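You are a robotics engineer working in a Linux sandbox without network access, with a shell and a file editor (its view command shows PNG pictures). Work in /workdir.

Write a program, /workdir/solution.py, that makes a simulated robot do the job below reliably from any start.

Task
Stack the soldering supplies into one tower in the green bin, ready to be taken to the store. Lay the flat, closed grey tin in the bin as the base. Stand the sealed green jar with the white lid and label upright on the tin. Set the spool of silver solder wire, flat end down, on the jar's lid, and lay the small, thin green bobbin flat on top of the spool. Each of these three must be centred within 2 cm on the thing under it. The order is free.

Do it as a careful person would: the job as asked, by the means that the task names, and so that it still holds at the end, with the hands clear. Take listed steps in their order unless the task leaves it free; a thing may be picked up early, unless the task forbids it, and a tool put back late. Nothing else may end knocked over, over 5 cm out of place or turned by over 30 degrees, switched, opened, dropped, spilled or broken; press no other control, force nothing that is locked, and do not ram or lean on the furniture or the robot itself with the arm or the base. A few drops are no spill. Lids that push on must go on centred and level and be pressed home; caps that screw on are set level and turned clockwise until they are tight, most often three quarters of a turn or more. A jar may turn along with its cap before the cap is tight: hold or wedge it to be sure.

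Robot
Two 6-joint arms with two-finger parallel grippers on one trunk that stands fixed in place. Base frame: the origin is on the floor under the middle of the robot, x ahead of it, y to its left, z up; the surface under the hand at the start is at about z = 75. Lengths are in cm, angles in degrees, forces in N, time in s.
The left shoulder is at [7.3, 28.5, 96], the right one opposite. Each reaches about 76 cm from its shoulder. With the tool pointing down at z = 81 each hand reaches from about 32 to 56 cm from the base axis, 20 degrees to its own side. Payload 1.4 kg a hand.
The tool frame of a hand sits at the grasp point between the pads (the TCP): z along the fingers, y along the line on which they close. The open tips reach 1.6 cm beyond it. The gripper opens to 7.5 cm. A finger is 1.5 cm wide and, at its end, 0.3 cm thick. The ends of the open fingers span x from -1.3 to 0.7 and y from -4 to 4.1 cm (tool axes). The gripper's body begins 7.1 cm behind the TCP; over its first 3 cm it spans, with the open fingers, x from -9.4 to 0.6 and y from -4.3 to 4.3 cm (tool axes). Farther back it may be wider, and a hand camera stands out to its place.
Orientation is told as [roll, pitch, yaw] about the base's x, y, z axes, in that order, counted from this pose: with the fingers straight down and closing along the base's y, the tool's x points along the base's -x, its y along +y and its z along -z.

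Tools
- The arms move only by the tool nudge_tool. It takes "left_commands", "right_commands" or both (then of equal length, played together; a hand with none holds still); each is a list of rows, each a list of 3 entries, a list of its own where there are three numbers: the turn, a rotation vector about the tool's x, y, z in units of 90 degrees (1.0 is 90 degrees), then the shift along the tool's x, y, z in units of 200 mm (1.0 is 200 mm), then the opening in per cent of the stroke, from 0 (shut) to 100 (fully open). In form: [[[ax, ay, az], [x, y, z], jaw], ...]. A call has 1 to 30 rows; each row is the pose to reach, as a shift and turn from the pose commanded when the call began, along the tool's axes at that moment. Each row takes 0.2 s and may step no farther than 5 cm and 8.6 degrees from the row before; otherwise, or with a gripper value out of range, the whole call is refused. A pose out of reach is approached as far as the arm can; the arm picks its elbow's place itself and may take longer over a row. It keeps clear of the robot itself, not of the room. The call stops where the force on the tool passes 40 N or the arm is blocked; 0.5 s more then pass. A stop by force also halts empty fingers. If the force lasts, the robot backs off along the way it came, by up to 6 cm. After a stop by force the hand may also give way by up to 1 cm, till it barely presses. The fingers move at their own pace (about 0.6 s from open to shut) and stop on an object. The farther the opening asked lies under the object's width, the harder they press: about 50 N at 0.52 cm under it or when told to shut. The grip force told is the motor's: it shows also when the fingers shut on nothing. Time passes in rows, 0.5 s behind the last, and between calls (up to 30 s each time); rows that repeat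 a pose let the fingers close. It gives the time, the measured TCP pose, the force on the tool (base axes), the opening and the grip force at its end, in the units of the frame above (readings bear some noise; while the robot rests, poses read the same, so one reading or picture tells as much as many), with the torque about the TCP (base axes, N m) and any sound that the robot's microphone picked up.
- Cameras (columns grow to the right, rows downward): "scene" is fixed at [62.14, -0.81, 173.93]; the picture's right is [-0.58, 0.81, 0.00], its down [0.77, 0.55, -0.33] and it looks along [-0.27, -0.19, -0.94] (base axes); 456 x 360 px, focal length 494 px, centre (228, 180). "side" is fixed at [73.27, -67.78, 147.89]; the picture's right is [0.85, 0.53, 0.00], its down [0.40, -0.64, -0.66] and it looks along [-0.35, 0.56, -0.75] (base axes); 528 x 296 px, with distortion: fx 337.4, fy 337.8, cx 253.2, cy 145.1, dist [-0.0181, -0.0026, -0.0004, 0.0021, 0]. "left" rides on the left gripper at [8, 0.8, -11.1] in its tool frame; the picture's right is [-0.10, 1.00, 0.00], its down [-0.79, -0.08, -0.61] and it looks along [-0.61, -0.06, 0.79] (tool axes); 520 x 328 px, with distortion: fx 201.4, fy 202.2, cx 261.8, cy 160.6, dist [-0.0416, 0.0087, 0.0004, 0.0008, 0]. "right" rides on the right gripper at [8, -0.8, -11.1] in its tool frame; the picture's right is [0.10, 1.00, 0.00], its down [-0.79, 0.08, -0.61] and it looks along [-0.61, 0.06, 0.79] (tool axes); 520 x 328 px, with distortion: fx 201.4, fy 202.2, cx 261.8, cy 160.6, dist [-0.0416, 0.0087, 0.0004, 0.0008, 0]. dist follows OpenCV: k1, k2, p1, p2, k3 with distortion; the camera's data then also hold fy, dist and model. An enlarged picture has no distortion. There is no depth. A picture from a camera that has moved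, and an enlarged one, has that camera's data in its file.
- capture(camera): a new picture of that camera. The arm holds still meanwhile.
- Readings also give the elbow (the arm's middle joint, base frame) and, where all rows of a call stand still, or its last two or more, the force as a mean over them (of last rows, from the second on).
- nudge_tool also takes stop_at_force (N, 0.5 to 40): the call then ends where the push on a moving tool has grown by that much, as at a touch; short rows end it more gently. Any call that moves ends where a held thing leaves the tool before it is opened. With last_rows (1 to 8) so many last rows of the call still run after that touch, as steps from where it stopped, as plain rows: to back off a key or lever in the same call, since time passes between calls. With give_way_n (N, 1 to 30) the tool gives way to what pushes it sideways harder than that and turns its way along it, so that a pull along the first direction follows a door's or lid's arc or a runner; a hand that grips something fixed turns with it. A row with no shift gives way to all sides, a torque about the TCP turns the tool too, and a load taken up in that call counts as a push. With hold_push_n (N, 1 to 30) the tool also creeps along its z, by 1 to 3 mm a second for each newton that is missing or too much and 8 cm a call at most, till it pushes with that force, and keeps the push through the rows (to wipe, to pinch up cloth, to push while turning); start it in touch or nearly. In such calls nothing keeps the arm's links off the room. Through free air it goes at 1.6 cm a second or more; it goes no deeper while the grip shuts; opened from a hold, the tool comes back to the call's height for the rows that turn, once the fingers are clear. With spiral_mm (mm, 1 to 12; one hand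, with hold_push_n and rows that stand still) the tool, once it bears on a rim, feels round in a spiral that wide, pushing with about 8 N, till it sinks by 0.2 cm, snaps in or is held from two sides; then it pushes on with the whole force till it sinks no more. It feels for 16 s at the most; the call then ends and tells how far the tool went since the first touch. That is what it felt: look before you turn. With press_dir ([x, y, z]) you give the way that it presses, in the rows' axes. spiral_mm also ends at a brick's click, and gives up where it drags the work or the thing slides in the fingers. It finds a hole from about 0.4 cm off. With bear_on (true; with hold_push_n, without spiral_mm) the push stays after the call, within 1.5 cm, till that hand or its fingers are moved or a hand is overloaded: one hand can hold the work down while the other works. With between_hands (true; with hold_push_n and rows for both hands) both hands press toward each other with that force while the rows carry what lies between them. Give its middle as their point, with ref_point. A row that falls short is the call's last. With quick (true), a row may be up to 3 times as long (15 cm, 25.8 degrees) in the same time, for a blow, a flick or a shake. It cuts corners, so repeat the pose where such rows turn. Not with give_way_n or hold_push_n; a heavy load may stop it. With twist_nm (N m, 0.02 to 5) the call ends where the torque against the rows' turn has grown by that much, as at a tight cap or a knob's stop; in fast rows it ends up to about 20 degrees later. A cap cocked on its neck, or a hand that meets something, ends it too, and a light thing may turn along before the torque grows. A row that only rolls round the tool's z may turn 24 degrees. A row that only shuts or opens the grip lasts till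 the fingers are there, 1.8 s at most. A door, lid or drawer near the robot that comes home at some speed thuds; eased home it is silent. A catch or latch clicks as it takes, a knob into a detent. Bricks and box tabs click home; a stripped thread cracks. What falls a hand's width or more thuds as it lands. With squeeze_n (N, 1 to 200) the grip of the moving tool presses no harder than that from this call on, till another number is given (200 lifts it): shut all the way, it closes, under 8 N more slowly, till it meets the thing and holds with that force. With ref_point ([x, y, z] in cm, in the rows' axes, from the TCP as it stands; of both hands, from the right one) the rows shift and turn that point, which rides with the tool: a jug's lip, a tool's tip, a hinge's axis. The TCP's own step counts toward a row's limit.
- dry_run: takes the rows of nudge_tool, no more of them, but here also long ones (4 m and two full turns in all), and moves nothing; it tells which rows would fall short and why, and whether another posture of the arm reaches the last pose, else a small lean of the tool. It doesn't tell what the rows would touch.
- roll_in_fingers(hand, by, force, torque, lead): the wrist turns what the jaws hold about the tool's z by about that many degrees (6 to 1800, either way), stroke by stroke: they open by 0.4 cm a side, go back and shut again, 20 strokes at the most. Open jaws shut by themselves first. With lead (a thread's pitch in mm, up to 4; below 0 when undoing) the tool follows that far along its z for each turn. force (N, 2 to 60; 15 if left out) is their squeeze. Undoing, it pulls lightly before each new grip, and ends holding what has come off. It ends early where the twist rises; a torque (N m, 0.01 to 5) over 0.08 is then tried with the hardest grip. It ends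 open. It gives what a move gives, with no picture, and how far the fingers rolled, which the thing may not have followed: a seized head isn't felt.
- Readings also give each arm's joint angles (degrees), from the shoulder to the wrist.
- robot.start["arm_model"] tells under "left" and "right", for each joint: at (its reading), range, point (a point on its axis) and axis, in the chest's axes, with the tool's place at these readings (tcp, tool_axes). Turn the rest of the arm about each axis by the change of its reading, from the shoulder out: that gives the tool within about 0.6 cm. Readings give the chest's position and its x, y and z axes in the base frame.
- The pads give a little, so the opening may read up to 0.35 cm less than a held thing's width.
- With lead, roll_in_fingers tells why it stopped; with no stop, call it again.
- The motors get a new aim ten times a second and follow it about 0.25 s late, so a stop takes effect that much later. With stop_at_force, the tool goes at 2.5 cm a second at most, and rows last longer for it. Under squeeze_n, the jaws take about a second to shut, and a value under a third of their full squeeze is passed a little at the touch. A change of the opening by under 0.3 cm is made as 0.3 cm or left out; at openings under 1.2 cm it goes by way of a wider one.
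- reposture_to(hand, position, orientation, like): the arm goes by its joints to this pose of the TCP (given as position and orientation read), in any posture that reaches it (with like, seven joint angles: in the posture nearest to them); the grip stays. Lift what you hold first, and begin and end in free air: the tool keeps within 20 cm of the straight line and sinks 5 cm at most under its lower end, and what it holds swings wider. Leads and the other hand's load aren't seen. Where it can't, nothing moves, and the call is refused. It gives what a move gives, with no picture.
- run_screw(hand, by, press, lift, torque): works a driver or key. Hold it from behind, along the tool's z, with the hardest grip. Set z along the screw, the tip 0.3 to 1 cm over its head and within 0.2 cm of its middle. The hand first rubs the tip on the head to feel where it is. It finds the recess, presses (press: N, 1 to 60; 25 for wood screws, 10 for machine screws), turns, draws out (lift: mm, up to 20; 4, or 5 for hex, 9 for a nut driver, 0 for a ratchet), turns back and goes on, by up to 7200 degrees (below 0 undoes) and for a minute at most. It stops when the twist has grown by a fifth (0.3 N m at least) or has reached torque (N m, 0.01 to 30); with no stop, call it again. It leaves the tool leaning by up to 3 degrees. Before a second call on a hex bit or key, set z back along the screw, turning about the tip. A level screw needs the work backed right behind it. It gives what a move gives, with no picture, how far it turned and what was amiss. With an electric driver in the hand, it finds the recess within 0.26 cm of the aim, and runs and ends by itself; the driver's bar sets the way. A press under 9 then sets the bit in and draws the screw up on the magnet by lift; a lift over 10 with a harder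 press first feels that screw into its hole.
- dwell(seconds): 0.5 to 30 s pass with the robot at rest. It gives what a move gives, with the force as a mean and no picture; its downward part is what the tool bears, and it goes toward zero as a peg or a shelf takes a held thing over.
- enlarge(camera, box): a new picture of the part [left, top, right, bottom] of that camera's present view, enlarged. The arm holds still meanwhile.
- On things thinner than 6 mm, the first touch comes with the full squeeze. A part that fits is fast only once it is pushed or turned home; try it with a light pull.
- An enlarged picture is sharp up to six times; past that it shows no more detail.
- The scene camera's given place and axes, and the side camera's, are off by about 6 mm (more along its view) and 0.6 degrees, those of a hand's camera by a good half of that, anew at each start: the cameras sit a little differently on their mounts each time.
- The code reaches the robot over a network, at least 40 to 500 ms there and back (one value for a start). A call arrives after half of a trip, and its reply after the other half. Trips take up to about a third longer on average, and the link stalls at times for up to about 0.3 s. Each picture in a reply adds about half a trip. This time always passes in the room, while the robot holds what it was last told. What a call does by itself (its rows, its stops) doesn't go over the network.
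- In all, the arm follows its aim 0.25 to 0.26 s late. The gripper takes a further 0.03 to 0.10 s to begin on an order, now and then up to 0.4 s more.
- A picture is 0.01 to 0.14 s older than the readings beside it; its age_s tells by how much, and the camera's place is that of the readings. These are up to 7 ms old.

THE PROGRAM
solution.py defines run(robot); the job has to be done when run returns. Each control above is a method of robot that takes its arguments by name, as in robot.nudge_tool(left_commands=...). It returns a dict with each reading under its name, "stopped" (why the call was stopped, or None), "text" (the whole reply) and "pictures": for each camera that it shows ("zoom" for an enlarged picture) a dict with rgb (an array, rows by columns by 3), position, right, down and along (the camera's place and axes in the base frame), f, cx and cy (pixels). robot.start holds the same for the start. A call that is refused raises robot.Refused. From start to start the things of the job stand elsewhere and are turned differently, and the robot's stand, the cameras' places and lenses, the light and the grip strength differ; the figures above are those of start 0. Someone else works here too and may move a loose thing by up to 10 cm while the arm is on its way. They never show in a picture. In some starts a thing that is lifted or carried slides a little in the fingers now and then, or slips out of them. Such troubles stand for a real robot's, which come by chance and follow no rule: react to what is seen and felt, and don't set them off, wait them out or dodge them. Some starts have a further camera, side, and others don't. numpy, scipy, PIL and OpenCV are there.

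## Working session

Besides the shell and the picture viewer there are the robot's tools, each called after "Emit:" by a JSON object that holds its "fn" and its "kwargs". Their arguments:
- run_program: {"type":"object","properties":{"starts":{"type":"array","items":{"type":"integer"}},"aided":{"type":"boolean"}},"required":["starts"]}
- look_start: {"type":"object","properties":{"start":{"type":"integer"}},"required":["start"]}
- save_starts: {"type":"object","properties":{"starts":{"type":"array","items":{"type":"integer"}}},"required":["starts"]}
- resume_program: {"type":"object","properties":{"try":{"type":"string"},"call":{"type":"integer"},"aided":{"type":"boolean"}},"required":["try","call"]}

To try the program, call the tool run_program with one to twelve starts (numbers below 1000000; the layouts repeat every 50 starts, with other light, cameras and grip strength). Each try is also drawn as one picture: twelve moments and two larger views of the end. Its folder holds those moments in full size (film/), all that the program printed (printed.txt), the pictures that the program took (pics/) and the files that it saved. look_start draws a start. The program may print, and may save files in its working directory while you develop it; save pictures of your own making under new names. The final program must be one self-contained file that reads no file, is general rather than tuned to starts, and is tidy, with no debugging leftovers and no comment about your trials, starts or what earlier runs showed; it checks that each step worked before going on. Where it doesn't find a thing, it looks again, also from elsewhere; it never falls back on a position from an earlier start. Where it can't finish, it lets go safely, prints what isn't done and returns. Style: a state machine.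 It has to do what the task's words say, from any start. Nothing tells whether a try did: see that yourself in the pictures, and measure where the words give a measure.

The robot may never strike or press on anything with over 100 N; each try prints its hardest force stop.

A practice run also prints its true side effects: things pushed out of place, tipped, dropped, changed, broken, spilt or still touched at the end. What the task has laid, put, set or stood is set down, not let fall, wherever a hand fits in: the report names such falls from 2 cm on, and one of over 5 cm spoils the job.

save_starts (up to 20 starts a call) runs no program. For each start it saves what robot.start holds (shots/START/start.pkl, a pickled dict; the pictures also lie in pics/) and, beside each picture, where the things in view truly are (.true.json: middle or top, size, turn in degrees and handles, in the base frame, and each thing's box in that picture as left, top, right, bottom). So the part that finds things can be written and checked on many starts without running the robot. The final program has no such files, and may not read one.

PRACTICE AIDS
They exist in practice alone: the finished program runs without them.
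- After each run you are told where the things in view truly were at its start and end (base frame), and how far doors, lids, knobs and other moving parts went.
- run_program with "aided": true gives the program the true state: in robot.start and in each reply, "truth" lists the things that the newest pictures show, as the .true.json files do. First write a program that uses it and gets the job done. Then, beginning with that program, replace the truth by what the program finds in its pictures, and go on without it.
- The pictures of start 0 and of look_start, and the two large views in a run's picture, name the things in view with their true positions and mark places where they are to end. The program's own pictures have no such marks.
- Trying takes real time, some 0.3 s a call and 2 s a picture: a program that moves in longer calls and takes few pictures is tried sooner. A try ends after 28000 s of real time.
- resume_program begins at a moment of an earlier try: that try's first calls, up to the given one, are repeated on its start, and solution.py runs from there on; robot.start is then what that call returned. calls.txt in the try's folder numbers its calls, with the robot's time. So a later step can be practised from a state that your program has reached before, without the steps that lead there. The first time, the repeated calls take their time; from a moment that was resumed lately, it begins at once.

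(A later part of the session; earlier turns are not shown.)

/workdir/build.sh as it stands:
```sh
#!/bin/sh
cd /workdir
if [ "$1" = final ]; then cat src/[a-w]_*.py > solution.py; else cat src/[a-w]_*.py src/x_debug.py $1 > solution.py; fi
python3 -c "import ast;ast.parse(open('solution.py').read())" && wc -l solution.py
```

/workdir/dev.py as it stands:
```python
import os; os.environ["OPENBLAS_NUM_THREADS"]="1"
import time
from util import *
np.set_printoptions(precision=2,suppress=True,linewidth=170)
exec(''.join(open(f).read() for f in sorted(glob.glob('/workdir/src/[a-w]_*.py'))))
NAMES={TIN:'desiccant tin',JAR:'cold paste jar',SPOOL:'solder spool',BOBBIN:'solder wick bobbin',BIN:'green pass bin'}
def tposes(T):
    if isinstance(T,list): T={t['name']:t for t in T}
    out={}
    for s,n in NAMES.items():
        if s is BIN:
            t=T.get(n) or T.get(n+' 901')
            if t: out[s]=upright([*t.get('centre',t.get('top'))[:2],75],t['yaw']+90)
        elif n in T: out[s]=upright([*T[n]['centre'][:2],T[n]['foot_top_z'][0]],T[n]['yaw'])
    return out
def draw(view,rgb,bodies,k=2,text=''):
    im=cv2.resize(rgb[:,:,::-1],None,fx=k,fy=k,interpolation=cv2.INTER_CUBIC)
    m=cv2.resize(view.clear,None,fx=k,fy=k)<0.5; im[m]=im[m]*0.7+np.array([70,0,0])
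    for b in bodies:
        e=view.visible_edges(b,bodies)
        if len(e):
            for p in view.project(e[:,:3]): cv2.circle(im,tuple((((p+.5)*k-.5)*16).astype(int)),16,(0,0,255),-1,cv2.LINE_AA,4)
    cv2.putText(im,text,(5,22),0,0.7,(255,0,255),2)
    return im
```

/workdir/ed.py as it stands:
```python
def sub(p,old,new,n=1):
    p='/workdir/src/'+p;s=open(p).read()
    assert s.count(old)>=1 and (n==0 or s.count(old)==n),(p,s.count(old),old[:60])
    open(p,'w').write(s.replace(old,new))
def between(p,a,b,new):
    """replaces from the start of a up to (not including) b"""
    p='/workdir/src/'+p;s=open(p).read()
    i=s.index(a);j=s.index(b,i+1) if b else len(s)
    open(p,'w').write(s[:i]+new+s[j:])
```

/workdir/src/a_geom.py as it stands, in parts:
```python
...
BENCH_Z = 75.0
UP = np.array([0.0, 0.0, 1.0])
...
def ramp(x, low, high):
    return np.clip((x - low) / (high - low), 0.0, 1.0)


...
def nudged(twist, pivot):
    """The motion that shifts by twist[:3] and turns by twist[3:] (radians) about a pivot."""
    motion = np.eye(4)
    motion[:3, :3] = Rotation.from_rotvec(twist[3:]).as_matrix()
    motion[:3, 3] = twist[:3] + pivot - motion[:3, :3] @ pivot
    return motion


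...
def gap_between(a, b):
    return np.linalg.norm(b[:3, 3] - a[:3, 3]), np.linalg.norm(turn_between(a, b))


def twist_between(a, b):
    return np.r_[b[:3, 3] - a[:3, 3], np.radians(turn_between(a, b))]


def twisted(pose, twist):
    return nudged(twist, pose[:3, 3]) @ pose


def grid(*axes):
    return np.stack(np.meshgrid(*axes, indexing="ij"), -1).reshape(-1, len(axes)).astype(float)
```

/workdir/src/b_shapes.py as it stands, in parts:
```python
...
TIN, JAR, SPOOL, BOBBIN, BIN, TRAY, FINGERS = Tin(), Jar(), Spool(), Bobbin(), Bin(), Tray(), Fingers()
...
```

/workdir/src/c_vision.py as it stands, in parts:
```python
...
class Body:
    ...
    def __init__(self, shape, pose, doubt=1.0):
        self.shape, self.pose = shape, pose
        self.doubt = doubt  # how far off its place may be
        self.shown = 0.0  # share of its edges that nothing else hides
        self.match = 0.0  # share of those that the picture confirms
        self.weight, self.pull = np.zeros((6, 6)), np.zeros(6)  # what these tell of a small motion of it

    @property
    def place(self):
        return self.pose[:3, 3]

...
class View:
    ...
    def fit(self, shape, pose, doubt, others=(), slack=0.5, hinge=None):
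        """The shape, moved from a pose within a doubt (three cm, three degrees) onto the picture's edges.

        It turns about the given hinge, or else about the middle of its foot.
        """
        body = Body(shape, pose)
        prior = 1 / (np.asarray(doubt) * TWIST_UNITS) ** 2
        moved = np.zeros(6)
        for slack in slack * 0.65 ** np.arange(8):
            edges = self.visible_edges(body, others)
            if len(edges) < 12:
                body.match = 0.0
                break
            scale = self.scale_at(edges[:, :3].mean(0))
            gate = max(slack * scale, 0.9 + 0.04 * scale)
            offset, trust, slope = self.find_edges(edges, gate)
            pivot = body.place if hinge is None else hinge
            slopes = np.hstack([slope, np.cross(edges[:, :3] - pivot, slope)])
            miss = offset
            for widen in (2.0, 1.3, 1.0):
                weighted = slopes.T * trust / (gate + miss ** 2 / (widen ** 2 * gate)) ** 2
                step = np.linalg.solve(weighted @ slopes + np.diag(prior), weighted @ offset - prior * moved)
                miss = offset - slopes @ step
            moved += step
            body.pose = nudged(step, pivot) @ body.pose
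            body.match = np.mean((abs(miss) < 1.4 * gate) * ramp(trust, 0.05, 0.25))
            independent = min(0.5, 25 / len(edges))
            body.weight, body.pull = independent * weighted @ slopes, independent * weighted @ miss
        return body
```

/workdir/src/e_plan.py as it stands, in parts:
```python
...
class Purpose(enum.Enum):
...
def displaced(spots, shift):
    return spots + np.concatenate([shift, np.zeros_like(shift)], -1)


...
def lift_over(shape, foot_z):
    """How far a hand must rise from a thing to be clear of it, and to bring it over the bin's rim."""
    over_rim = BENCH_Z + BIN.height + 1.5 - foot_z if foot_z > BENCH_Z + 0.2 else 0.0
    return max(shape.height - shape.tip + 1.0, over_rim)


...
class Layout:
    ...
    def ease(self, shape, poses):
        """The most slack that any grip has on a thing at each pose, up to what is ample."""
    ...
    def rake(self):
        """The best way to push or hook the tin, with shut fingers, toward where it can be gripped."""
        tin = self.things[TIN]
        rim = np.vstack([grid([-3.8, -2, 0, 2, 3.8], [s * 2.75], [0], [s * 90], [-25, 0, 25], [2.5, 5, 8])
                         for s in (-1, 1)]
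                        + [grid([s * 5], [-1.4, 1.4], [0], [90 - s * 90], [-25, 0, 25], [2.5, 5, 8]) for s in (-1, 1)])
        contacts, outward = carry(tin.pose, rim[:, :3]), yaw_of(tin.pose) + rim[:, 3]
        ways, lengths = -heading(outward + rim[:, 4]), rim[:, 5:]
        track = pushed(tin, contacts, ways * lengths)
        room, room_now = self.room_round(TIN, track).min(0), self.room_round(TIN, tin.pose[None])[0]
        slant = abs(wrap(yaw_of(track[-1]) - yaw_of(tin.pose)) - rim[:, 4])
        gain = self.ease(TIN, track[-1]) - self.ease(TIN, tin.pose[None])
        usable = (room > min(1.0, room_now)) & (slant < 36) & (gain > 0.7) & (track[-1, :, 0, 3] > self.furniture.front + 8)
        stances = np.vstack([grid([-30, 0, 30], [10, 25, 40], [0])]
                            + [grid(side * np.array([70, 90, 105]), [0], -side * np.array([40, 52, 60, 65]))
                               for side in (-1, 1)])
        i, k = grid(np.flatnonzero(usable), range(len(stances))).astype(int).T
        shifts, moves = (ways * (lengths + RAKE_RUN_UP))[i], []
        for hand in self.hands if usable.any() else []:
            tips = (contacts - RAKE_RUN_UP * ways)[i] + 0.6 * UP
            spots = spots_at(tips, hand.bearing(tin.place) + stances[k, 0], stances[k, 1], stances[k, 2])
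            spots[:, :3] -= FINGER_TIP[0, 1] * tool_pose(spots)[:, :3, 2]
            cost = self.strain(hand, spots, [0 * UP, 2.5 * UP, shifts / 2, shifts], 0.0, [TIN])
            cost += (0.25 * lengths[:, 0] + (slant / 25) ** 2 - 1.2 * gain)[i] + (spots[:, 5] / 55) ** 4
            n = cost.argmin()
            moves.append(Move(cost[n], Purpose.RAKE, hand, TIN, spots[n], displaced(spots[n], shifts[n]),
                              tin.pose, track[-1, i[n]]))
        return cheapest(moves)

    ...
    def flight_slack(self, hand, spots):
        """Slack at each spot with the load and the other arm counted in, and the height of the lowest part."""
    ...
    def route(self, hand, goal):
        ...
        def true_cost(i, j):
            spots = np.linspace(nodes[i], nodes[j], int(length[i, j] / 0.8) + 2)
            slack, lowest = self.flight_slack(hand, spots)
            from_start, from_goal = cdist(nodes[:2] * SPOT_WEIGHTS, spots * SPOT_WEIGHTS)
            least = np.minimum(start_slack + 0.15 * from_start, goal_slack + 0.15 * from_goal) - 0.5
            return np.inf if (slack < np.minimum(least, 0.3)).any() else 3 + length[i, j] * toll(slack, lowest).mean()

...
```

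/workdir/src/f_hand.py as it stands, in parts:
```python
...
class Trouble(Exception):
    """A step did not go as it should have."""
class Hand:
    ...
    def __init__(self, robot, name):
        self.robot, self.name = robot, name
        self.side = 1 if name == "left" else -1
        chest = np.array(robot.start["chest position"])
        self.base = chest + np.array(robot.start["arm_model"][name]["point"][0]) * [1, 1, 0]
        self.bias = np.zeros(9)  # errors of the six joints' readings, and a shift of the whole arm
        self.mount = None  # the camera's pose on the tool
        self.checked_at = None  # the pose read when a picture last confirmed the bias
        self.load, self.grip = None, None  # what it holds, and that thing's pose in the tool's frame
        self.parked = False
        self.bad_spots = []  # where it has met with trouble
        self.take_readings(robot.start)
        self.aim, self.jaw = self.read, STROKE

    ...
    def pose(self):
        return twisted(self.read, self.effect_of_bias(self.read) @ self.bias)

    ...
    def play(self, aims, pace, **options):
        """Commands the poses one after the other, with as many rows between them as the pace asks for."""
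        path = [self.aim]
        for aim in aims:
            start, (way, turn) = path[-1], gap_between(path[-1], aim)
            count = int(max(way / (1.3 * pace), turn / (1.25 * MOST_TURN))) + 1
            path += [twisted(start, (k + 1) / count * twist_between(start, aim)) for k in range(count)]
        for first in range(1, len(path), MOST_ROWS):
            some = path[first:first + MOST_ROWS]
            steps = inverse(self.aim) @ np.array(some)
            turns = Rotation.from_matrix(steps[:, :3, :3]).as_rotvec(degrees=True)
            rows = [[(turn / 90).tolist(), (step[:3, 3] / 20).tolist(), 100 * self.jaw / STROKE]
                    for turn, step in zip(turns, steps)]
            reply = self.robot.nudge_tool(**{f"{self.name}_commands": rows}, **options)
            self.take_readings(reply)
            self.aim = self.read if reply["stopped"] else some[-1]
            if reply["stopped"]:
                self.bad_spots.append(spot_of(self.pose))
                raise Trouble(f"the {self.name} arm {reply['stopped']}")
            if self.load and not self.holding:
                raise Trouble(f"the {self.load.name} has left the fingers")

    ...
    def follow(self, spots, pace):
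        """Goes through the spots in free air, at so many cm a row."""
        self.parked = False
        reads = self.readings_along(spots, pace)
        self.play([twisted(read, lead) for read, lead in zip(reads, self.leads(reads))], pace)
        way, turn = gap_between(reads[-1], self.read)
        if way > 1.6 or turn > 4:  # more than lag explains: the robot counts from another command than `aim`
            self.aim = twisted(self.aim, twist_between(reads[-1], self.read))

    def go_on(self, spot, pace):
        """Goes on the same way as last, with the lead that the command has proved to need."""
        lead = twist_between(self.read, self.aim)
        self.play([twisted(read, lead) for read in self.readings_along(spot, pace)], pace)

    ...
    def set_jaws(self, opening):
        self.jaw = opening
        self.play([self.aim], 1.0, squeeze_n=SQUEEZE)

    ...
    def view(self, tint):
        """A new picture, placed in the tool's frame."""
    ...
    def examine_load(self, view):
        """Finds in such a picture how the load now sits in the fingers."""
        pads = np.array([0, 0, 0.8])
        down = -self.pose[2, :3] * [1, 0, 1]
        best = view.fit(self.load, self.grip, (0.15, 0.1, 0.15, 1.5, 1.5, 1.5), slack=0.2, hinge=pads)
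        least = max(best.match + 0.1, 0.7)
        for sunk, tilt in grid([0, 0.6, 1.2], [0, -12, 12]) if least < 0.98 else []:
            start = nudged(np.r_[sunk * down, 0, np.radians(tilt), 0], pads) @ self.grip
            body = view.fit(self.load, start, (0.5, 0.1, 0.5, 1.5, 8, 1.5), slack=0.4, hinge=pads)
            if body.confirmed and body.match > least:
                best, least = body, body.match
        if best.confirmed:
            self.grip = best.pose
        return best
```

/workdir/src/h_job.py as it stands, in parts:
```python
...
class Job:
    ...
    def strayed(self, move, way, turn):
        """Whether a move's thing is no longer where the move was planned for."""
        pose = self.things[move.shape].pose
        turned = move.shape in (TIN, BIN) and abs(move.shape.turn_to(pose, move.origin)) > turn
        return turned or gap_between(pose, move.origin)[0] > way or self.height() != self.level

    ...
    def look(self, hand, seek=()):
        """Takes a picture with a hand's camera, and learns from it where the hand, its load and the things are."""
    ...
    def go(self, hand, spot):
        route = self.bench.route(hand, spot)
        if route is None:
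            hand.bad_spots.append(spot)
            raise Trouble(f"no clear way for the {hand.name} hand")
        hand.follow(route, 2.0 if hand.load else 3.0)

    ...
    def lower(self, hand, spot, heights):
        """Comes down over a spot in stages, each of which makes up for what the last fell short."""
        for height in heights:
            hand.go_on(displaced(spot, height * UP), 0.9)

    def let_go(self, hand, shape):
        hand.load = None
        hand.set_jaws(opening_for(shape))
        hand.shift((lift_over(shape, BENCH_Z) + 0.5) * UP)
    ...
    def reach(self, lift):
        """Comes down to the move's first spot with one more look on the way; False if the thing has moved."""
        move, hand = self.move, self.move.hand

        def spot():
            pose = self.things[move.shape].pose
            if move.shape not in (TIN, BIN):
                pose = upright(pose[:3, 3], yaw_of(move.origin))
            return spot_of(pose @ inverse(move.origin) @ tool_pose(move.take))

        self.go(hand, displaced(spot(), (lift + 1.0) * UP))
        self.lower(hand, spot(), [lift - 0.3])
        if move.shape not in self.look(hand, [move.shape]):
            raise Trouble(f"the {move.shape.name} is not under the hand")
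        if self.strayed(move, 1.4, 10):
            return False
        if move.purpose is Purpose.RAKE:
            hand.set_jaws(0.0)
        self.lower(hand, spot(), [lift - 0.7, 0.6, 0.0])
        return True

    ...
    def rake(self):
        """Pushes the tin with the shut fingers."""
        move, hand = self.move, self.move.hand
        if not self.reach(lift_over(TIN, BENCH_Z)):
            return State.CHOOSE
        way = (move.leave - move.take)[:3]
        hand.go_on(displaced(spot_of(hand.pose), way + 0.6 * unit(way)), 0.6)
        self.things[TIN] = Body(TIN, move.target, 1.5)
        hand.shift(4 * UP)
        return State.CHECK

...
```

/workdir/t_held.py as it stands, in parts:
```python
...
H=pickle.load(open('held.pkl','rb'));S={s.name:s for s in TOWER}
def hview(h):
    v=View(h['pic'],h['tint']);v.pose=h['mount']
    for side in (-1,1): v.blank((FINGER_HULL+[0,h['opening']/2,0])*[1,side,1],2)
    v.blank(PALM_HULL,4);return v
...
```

```bash
cd /workdir && cat ed.py && python3 - <<'E'
from ed import *
sub('h_job','''        self.go(hand, displaced(spot(), (lift + 1.0) * UP))
        self.lower(hand, spot(), [lift - 0.3])
        if move.shape not in self.look(hand, [move.shape]):
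            raise Trouble(f"the {move.shape.name} is not under the hand")
        if self.strayed(move, 1.4, 10):
            return False
        if move.purpose is Purpose.RAKE:
            hand.set_jaws(0.0)
''','''        self.go(hand, displaced(spot(), (lift + 1.0) * UP))
        self.lower(hand, spot(), [lift - 0.3])
        if move.shape not in self.look(hand, [move.shape]) and move.purpose is not Purpose.RAKE:
            raise Trouble(f"the {move.shape.name} is not under the hand")
        if self.strayed(move, 1.4, 10):
            return False
''')
sub('h_job','''        if not self.reach(lift_over(TIN, BENCH_Z)):
''','''        hand.set_jaws(0.0)
        if not self.reach(lift_over(TIN, BENCH_Z)):
''')
sub('h_job','''            hand.go_on(displaced(spot, height * UP), 0.9)
''','''            hand.go_on(displaced(spot, height * UP), 0.9)
            if hand.pose[2, 3] > spot[2] + height + 2.0:
                hand.bad_spots.append(spot)
                raise Trouble(f"something holds the {hand.name} hand up")
''')
sub('f_hand','''        self.parked = False
        self.bad_spots''','''        self.parked = False
        self.adrift = False  # whether the robot may count its rows from another command than `aim`
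        self.bad_spots''')
sub('f_hand','''            if reply["stopped"]:
                self.bad''','''            self.adrift |= bool(reply["stopped"]) or "out of reach" in reply["text"]
            if reply["stopped"]:
                self.bad''')
sub('f_hand','''        if way > 1.6 or turn > 4:  # more than lag explains: the robot counts from another command than `aim`
            self.aim = twisted(self.aim, twist_between(reads[-1], self.read))
''','''        if self.adrift or way > 1.6 or turn > 4:
            self.aim, self.adrift = twisted(self.aim, twist_between(reads[-1], self.read)), False
''')
sub('e_plan','slack, lowest = self.flight_slack(hand, spots)\n        return spots[(np.minimum(slack, 3)','slack, _ = self.flight_slack(hand, spots)\n        return spots[(np.minimum(slack, 3)')
E
```

```text
def sub(p,old,new,n=1):
    p='/workdir/src/'+p;s=open(p).read()
    assert s.count(old)>=1 and (n==0 or s.count(old)==n),(p,s.count(old),old[:60])
    open(p,'w').write(s.replace(old,new))
def between(p,a,b,new):
    """replaces from the start of a up to (not including) b"""
    p='/workdir/src/'+p;s=open(p).read()
    i=s.index(a);j=s.index(b,i+1) if b else len(s)
    open(p,'w').write(s[:i]+new+s[j:])Traceback (most recent call last):
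  File "<stdin>", line 2, in <module>
  File "/workdir/ed.py", line 2, in sub
    p='/workdir/src/'+p;s=open(p).read()
                          ~~~~^^^
FileNotFoundError: [Errno 2] No such file or directory: '/workdir/src/h_job'
```

```bash
cd /workdir && sed -i "s#'/workdir/src/'+p;#'/workdir/src/'+p+('' if p.endswith('.py') else '.py');#" ed.py && python3 - <<'E'
from ed import *
sub('h_job','''        self.go(hand, displaced(spot(), (lift + 1.0) * UP))
        self.lower(hand, spot(), [lift - 0.3])
        if move.shape not in self.look(hand, [move.shape]):
            raise Trouble(f"the {move.shape.name} is not under the hand")
        if self.strayed(move, 1.4, 10):
            return False
        if move.purpose is Purpose.RAKE:
            hand.set_jaws(0.0)
''','''        self.go(hand, displaced(spot(), (lift + 1.0) * UP))
        self.lower(hand, spot(), [lift - 0.3])
        if move.shape not in self.look(hand, [move.shape]) and move.purpose is not Purpose.RAKE:
            raise Trouble(f"the {move.shape.name} is not under the hand")
        if self.strayed(move, 1.4, 10):
            return False
''')
sub('h_job','''        if not self.reach(lift_over(TIN, BENCH_Z)):
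''','''        hand.set_jaws(0.0)
        if not self.reach(lift_over(TIN, BENCH_Z)):
''')
sub('h_job','''            hand.go_on(displaced(spot, height * UP), 0.9)
''','''            hand.go_on(displaced(spot, height * UP), 0.9)
            if hand.pose[2, 3] > spot[2] + height + 2.0:
                hand.bad_spots.append(spot)
                raise Trouble(f"something holds the {hand.name} hand up")
''')
sub('f_hand','''        self.parked = False
        self.bad_spots''','''        self.parked = False
        self.adrift = False  # whether the robot may count its rows from another command than `aim`
        self.bad_spots''')
sub('f_hand','''            if reply["stopped"]:
                self.bad''','''            self.adrift |= "out of reach" in reply["text"]
            if reply["stopped"]:
                self.bad''')
sub('f_hand','''        if way > 1.6 or turn > 4:  # more than lag explains: the robot counts from another command than `aim`
            self.aim = twisted(self.aim, twist_between(reads[-1], self.read))
''','''        if self.adrift or way > 1.6 or turn > 4:
            self.aim, self.adrift = twisted(self.aim, twist_between(reads[-1], self.read)), False
''')
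sub('e_plan','slack, lowest = self.flight_slack(hand, spots)\n        return spots[(np.minimum(slack, 3)','slack, _ = self.flight_slack(hand, spots)\n        return spots[(np.minimum(slack, 3)')
sub('c_vision','''        self.match = 0.0  # share of those that the picture confirms
''','''        self.match = 0.0  # share of those that the picture confirms
        self.closeness = 0.0  # the same, judged more strictly
''')
sub('c_vision','''            independent = min''','''            body.closeness = np.mean(ramp(trust, 0.05, 0.25) / (1 + (2 * miss / gate) ** 2))
            independent = min''')
E
cat > /tmp/t1.py <<'E'
import sys;sys.path.insert(0,'/workdir')
from t_held import *
pads=np.array([0,0,.8])
for i in (70,71,15,75,12,26,65,62):
    h=H[i];v=hview(h);s=S[h['shape']];down=-h['pose'][2,:3]*[1,0,1]
    b=v.fit(s,h['grip'],(.15,.1,.15,1.5,1.5,1.5),slack=.2,hinge=pads);o=['%d %s first m%.2f c%.2f'%(i,s.name,b.match,b.closeness)]
    for sunk,tilt in grid([0,.6,1.2],[0,-12,12]):
        st=nudged(np.r_[sunk*down,0,np.radians(tilt),0],pads)@h['grip'];c=v.fit(s,st,(.5,.1,.5,1.5,8,1.5),slack=.4,hinge=pads)
        if c.match>.7:o.append('%.1fcm %.0f° m%.2f c%.2f'%(*gap_between(c.pose,b.pose),c.match,c.closeness))
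    print(' | '.join(o))
E
./build.sh; python3 /tmp/t1.py
```

```text
2024 solution.py
70 spool first m0.84 c0.61 | 0.1cm 0° m0.84 c0.59 | 0.1cm 0° m0.84 c0.59 | 0.3cm 8° m0.87 c0.53 | 0.8cm 4° m0.93 c0.54 | 0.1cm 0° m0.83 c0.58 | 0.8cm 5° m0.94 c0.55 | 0.9cm 14° m0.80 c0.48 | 1.0cm 14° m0.80 c0.50
71 spool first m0.89 c0.64 | 0.0cm 0° m0.89 c0.62 | 0.0cm 0° m0.90 c0.63 | 0.3cm 8° m0.87 c0.53 | 0.6cm 4° m0.92 c0.55 | 0.1cm 0° m0.89 c0.62 | 0.7cm 4° m0.92 c0.56 | 1.0cm 8° m0.87 c0.46 | 1.1cm 8° m0.93 c0.50
15 spool first m0.94 c0.61 | 0.1cm 0° m0.94 c0.67 | 0.1cm 0° m0.94 c0.67 | 0.4cm 4° m0.81 c0.51 | 0.1cm 0° m0.93 c0.67 | 0.1cm 0° m0.93 c0.67 | 0.3cm 3° m0.93 c0.60 | 0.3cm 3° m0.92 c0.59 | 0.1cm 0° m0.93 c0.67 | 0.6cm 7° m0.93 c0.51
75 jar first m0.80 c0.63 | 0.3cm 6° m0.95 c0.59 | 0.3cm 6° m0.95 c0.60 | 1.5cm 5° m0.71 c0.42 | 2.3cm 13° m0.73 c0.41 | 0.3cm 6° m0.94 c0.59 | 2.3cm 13° m0.71 c0.40
12 spool first m0.84 c0.55 | 0.2cm 2° m0.91 c0.47 | 0.1cm 0° m0.86 c0.51 | 0.2cm 2° m0.89 c0.51 | 0.5cm 5° m0.86 c0.47 | 0.7cm 10° m0.86 c0.42 | 0.5cm 6° m0.85 c0.47
26 spool first m0.85 c0.60 | 0.3cm 2° m0.93 c0.51 | 0.4cm 8° m0.89 c0.58 | 0.3cm 2° m0.93 c0.50 | 0.2cm 1° m0.85 c0.54 | 0.4cm 2° m0.93 c0.51 | 0.5cm 2° m0.85 c0.55
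65 tin first m0.84 c0.65 | 0.1cm 0° m0.84 c0.67 | 0.8cm 9° m0.78 c0.62
62 bobbin first m0.88 c0.65 | 0.1cm 1° m0.88 c0.66 | 0.0cm 0° m0.88 c0.65 | 0.1cm 1° m0.88 c0.66 | 0.0cm 0° m0.88 c0.67 | 0.0cm 0° m0.88 c0.66 | 0.0cm 1° m0.88 c0.67 | 0.1cm 0° m0.88 c0.67 | 0.1cm 0° m0.88 c0.66
```

```bash
cd /workdir && python3 - <<'E'
from ed import *
between('f_hand','        least = max(best.match + 0.1, 0.7)','        if best.confirmed:','''        least = max(best.closeness + 0.06, 0.45)
        for sunk, tilt in grid([0, 0.6, 1.2], [0, -12, 12]):
            start = nudged(np.r_[sunk * down, 0, np.radians(tilt), 0], pads) @ self.grip
            body = view.fit(self.load, start, (0.5, 0.1, 0.5, 1.5, 8, 1.5), slack=0.4, hinge=pads)
            if body.confirmed and body.closeness > least:
                best, least = body, body.closeness
''')
sub('e_plan','''        gain = self.ease(TIN, track[-1]) - self.ease(TIN, tin.pose[None])
        usable = (room > min(1.0, room_now)) & (slant < 36) & (gain > 0.7) & (track[-1, :, 0, 3] > self.furniture.front + 8)
''','''        ease, ends = self.ease(TIN, track[-1]), track[-1, :, :3, 3]
        gain = ease - self.ease(TIN, tin.pose[None])
        usable = (room > min(1.0, room_now)) & (slant < 36) & (gain > 0.7) & (ends[:, 0] > self.furniture.front + 8)
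        usable &= (ease > 1.5) | (ends[:, 0] < tin.place[0] + 0.3)
''')
E
./build.sh; python3 t_held.py; python3 t_plan.py 1 4 5 17 19 22 25 31 33 35 37 46
```

```text
2026 solution.py
tin 18 match [0.83 0.88 0.94] false [(0, 0.9, 13), (54, 0.6, 7), (55, 0.6, 7), (64, 0.8, 9)] recover cm [0.07 0.79 1.73] deg [ 0.2  7.9 15.3] worst [0, 65, 44]
jar 22 match [0.8  0.89 0.92] false [] recover cm [0.03 0.07 0.69] deg [0.1 0.6 7. ] worst [75, 74, 43]
spool 32 match [0.84 0.85 0.92] false [(15, 0.6, 1)] recover cm [0.07 0.43 0.64] deg [0.3 5.6 8.8] worst [70, 12, 26]
bobbin 14 match [0.88 0.92 0.98] false [] recover cm [0.08 0.2  0.39] deg [0.5 1.  1.8] worst [62, 85, 31]
1 10s RAKE(-2,3) tin r l0 b52 c23|RELAY(-4,-7) jar l l20 c16|RAKE(-4,-1) tin r l0 b52 c11|tin r l44 c6|jar l l38 c1|spo l l38 c1|bob l l38 c1
4 7s RAKE(-1,-1) tin r l0 b52 c15|RELAY(-7,1) tin r l47 c12|tin r l25 c3|jar r l25 c0|spo r l25 c0|bob r l25 c0
5 15s RELAY(-19,1) jar l l25 c1|SLIDE(-12,3) bin r l56 c9|RAKE(-3,-4) tin r l0 b-60 c53|RAKE(0,-2) tin r l0 b-52 c54|RAKE(-4,-4) tin r l0 b60 c56|RAKE(-6,2) tin r l0 b52 c11|tin r l47 c7|jar l l34 c1|spo l l34 c1|bob l l34 c1|back l l48 c5
17 6s RAKE(-4,1) tin r l0 b-40 c13|RELAY(-23,-11) tin r l41 c10|tin l l20 c1|jar l l20 c0|spo l l20 c0|bob l l20 c0
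19 22s RELAY(-7,-12) spo l l20 c1|RELAY(-10,-15) jar r l25 c1|SLIDE(-15,0) bin r l56 c11|RAKE(-6,4) tin r l0 b52 c23|RAKE(-6,-4) tin r l0 b52 c16|RELAY(-8,-3) tin r l47 c11|tin r l25 c2|jar r l30 c0|spo l l30 c0|bob r l30 c1|back l l52 c7
22 8s RAKE(-3,-3) tin l l0 b52 c12|RELAY(-6,1) tin r l41 c8|tin l l25 c2|jar l l25 c0|spo l l25 c0|bob l l25 c0
25 4s RAKE(-1,-4) tin r l40 c7|tin l l30 c3|jar l l25 c0|spo l l25 c0|bob l l25 c0
31 22s RAKE(-5,0) tin r l0 b60 c53|RAKE(-1,1) tin r l0 b52 c53|RAKE(-3,3) tin r l0 b52 c54|RAKE(-2,-1) tin r l0 b52 c54|RELAY(-1,5) jar l l20 c54|RELAY(-4,0) jar l l20 c18|RELAY(-16,2) tin r l44 c13|tin l l41 c6|jar l l47 c3|spo l l50 c5|bob l l47 c5
33 16s RELAY(-16,2) jar r l20 c1|SLIDE(-15,3) bin l l44 c4|RAKE(-1,-1) tin r l0 b-40 c16|RELAY(-4,-3) jar l l20 c12|tin r l47 c8|jar l l25 c0|spo l l30 c0|bob l l30 c0|back l l36 c2
35 11s RELAY(-14,2) jar r l34 c2|SLIDE(-15,-3) bin r l56 c8|RAKE(-1,1) tin r l0 b52 c16|RELAY(-15,-13) tin r l47 c13|tin r l30 c4|jar r l34 c1|spo l l41 c2|bob r l34 c1|back r l48 c6
37 8s RELAY(-16,0) jar l l30 c1|SLIDE(-15,3) bin l l56 c10|RAKE(-4,1) tin r l0 b52 c13|RELAY(-20,-5) tin r l41 c10|tin l l30 c3|jar l l30 c0|spo l l34 c2|bob l l34 c1|back l l48 c6
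46 8s RELAY(-1,8) jar r l20 c14|tin r l50 c9|jar r l25 c0|spo r l25 c0|bob r l25 c1
```

```bash
cd /workdir && python3 - <<'E'
from ed import *
between('f_hand','        least = max(best.closeness + 0.06, 0.45)','        if best.confirmed:','''        match, closeness = max(best.match + 0.06, 0.7), best.closeness + 0.05
        for sunk, tilt in grid([0, 0.6, 1.2], [0, -12, 12]) if match < 1 else []:
            start = nudged(np.r_[sunk * down, 0, np.radians(tilt), 0], pads) @ self.grip
            body = view.fit(self.load, start, (0.5, 0.1, 0.5, 1.5, 8, 1.5), slack=0.4, hinge=pads)
            if body.confirmed and body.match > match and body.closeness > closeness:
                best, closeness = body, body.closeness
''')
E
./build.sh; python3 t_held.py
```

```text
2026 solution.py
tin 18 match [0.84 0.88 0.93] false [(54, 0.6, 7), (64, 0.8, 9)] recover cm [0.07 0.65 1.18] deg [ 0.3  9.1 14. ] worst [65, 0, 44]
jar 22 match [0.8  0.89 0.92] false [] recover cm [0.03 0.1  0.69] deg [0.2 0.8 7. ] worst [75, 74, 43]
spool 32 match [0.84 0.85 0.92] false [(15, 0.5, 1)] recover cm [0.09 0.5  0.66] deg [ 0.4  6.6 11.2] worst [70, 12, 26]
bobbin 14 match [0.88 0.92 0.98] false [] recover cm [0.13 0.41 0.81] deg [0.6 3.  5.9] worst [62, 85, 31]
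```

```bash
cd /workdir && sed -i 's/for i in (70,71,15,75,12,26,65,62)/for i in (54,55,64,65,0,44)/' /tmp/t1.py && python3 /tmp/t1.py; python3 t_held.py 54 64 0
```

```text
54 tin first m0.90 c0.81 | 0.1cm 0° m0.92 c0.81 | 0.4cm 2° m0.71 c0.45 | 0.6cm 7° m1.00 c0.87 | 0.6cm 7° m1.00 c0.88 | 1.2cm 14° m0.97 c0.65
55 tin first m0.91 c0.76 | 0.0cm 0° m0.93 c0.77 | 0.6cm 7° m0.96 c0.84
64 tin first m0.92 c0.75 | 0.1cm 0° m0.92 c0.77 | 0.8cm 9° m0.98 c0.87
65 tin first m0.84 c0.65 | 0.1cm 0° m0.84 c0.67 | 0.8cm 9° m0.78 c0.62
0 tin first m0.85 c0.65 | 0.0cm 0° m0.82 c0.64 | 0.9cm 13° m0.83 c0.75
44 tin first m0.90 c0.76 | 0.0cm 0° m0.91 c0.74 | 0.0cm 0° m0.91 c0.75 | 0.4cm 9° m0.88 c0.55 | 0.7cm 2° m0.70 c0.36 | 0.8cm 12° m0.77 c0.47 | 1.2cm 10° m0.75 c0.47
```

View /workdir/pics/a.png

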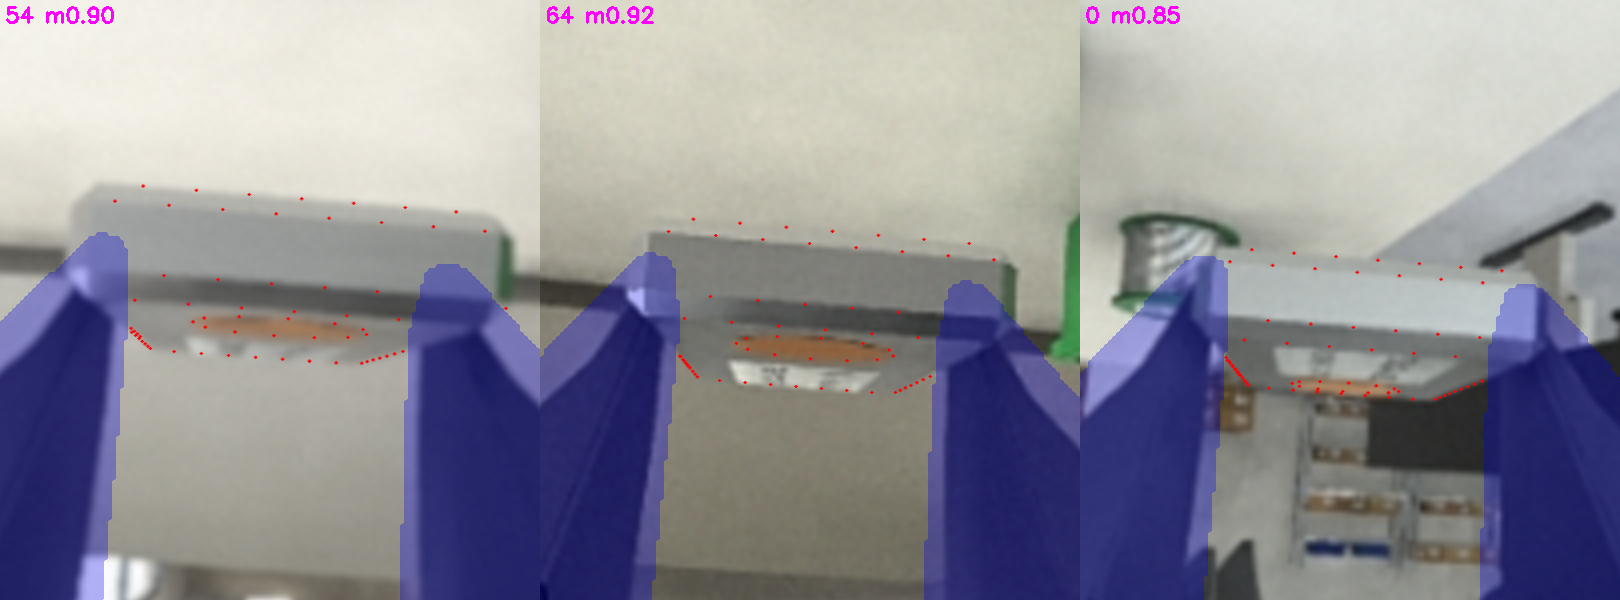

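```bash
cd /workdir && python3 - <<'E'
from ed import *
sub('f_hand','max(best.match + 0.06, 0.7)','max(best.match + 0.1, 0.7)')
sub('f_hand','if match < 1 else','if match < 0.98 else')
E
./build.sh; python3 t_held.py; cat t_obs.py | head -40
```

```text
2026 solution.py
tin 18 match [0.84 0.88 0.92] false [] recover cm [0.08 0.76 1.18] deg [ 0.3  9.4 14. ] worst [65, 0, 44]
jar 22 match [0.8  0.89 0.92] false [] recover cm [0.03 0.11 0.69] deg [0.2 1.6 7. ] worst [75, 74, 43]
spool 32 match [0.84 0.85 0.92] false [(15, 0.5, 1)] recover cm [0.09 0.51 0.66] deg [ 0.4  6.8 11.2] worst [70, 12, 26]
bobbin 14 match [0.88 0.92 0.98] false [] recover cm [0.14 0.45 0.94] deg [0.7 3.5 6.9] worst [62, 85, 31]
from dev import *
class R: pass
bad=0;errs=[];t0=time.time()
for s in range(50):
    r=R();r.start=load(s);r.capture=lambda camera:r.start
    j=Job(r);j.look_from_above();P=tposes(truth(s));P[TRAY]=upright(P[BIN][:3,3]+[-5,35,0])
    e={k.name:round(float(np.linalg.norm(j.things[k].place-P[k][:3,3])),1) if k in j.things else None for k in P}
    w={k:v for k,v in e.items() if v is None or v>2.5};errs+=[v for v in e.values() if v]
    if w: print(s,j.bench.furniture.front,w)
print(np.percentile(errs,[50,90]),time.time()-t0)
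```

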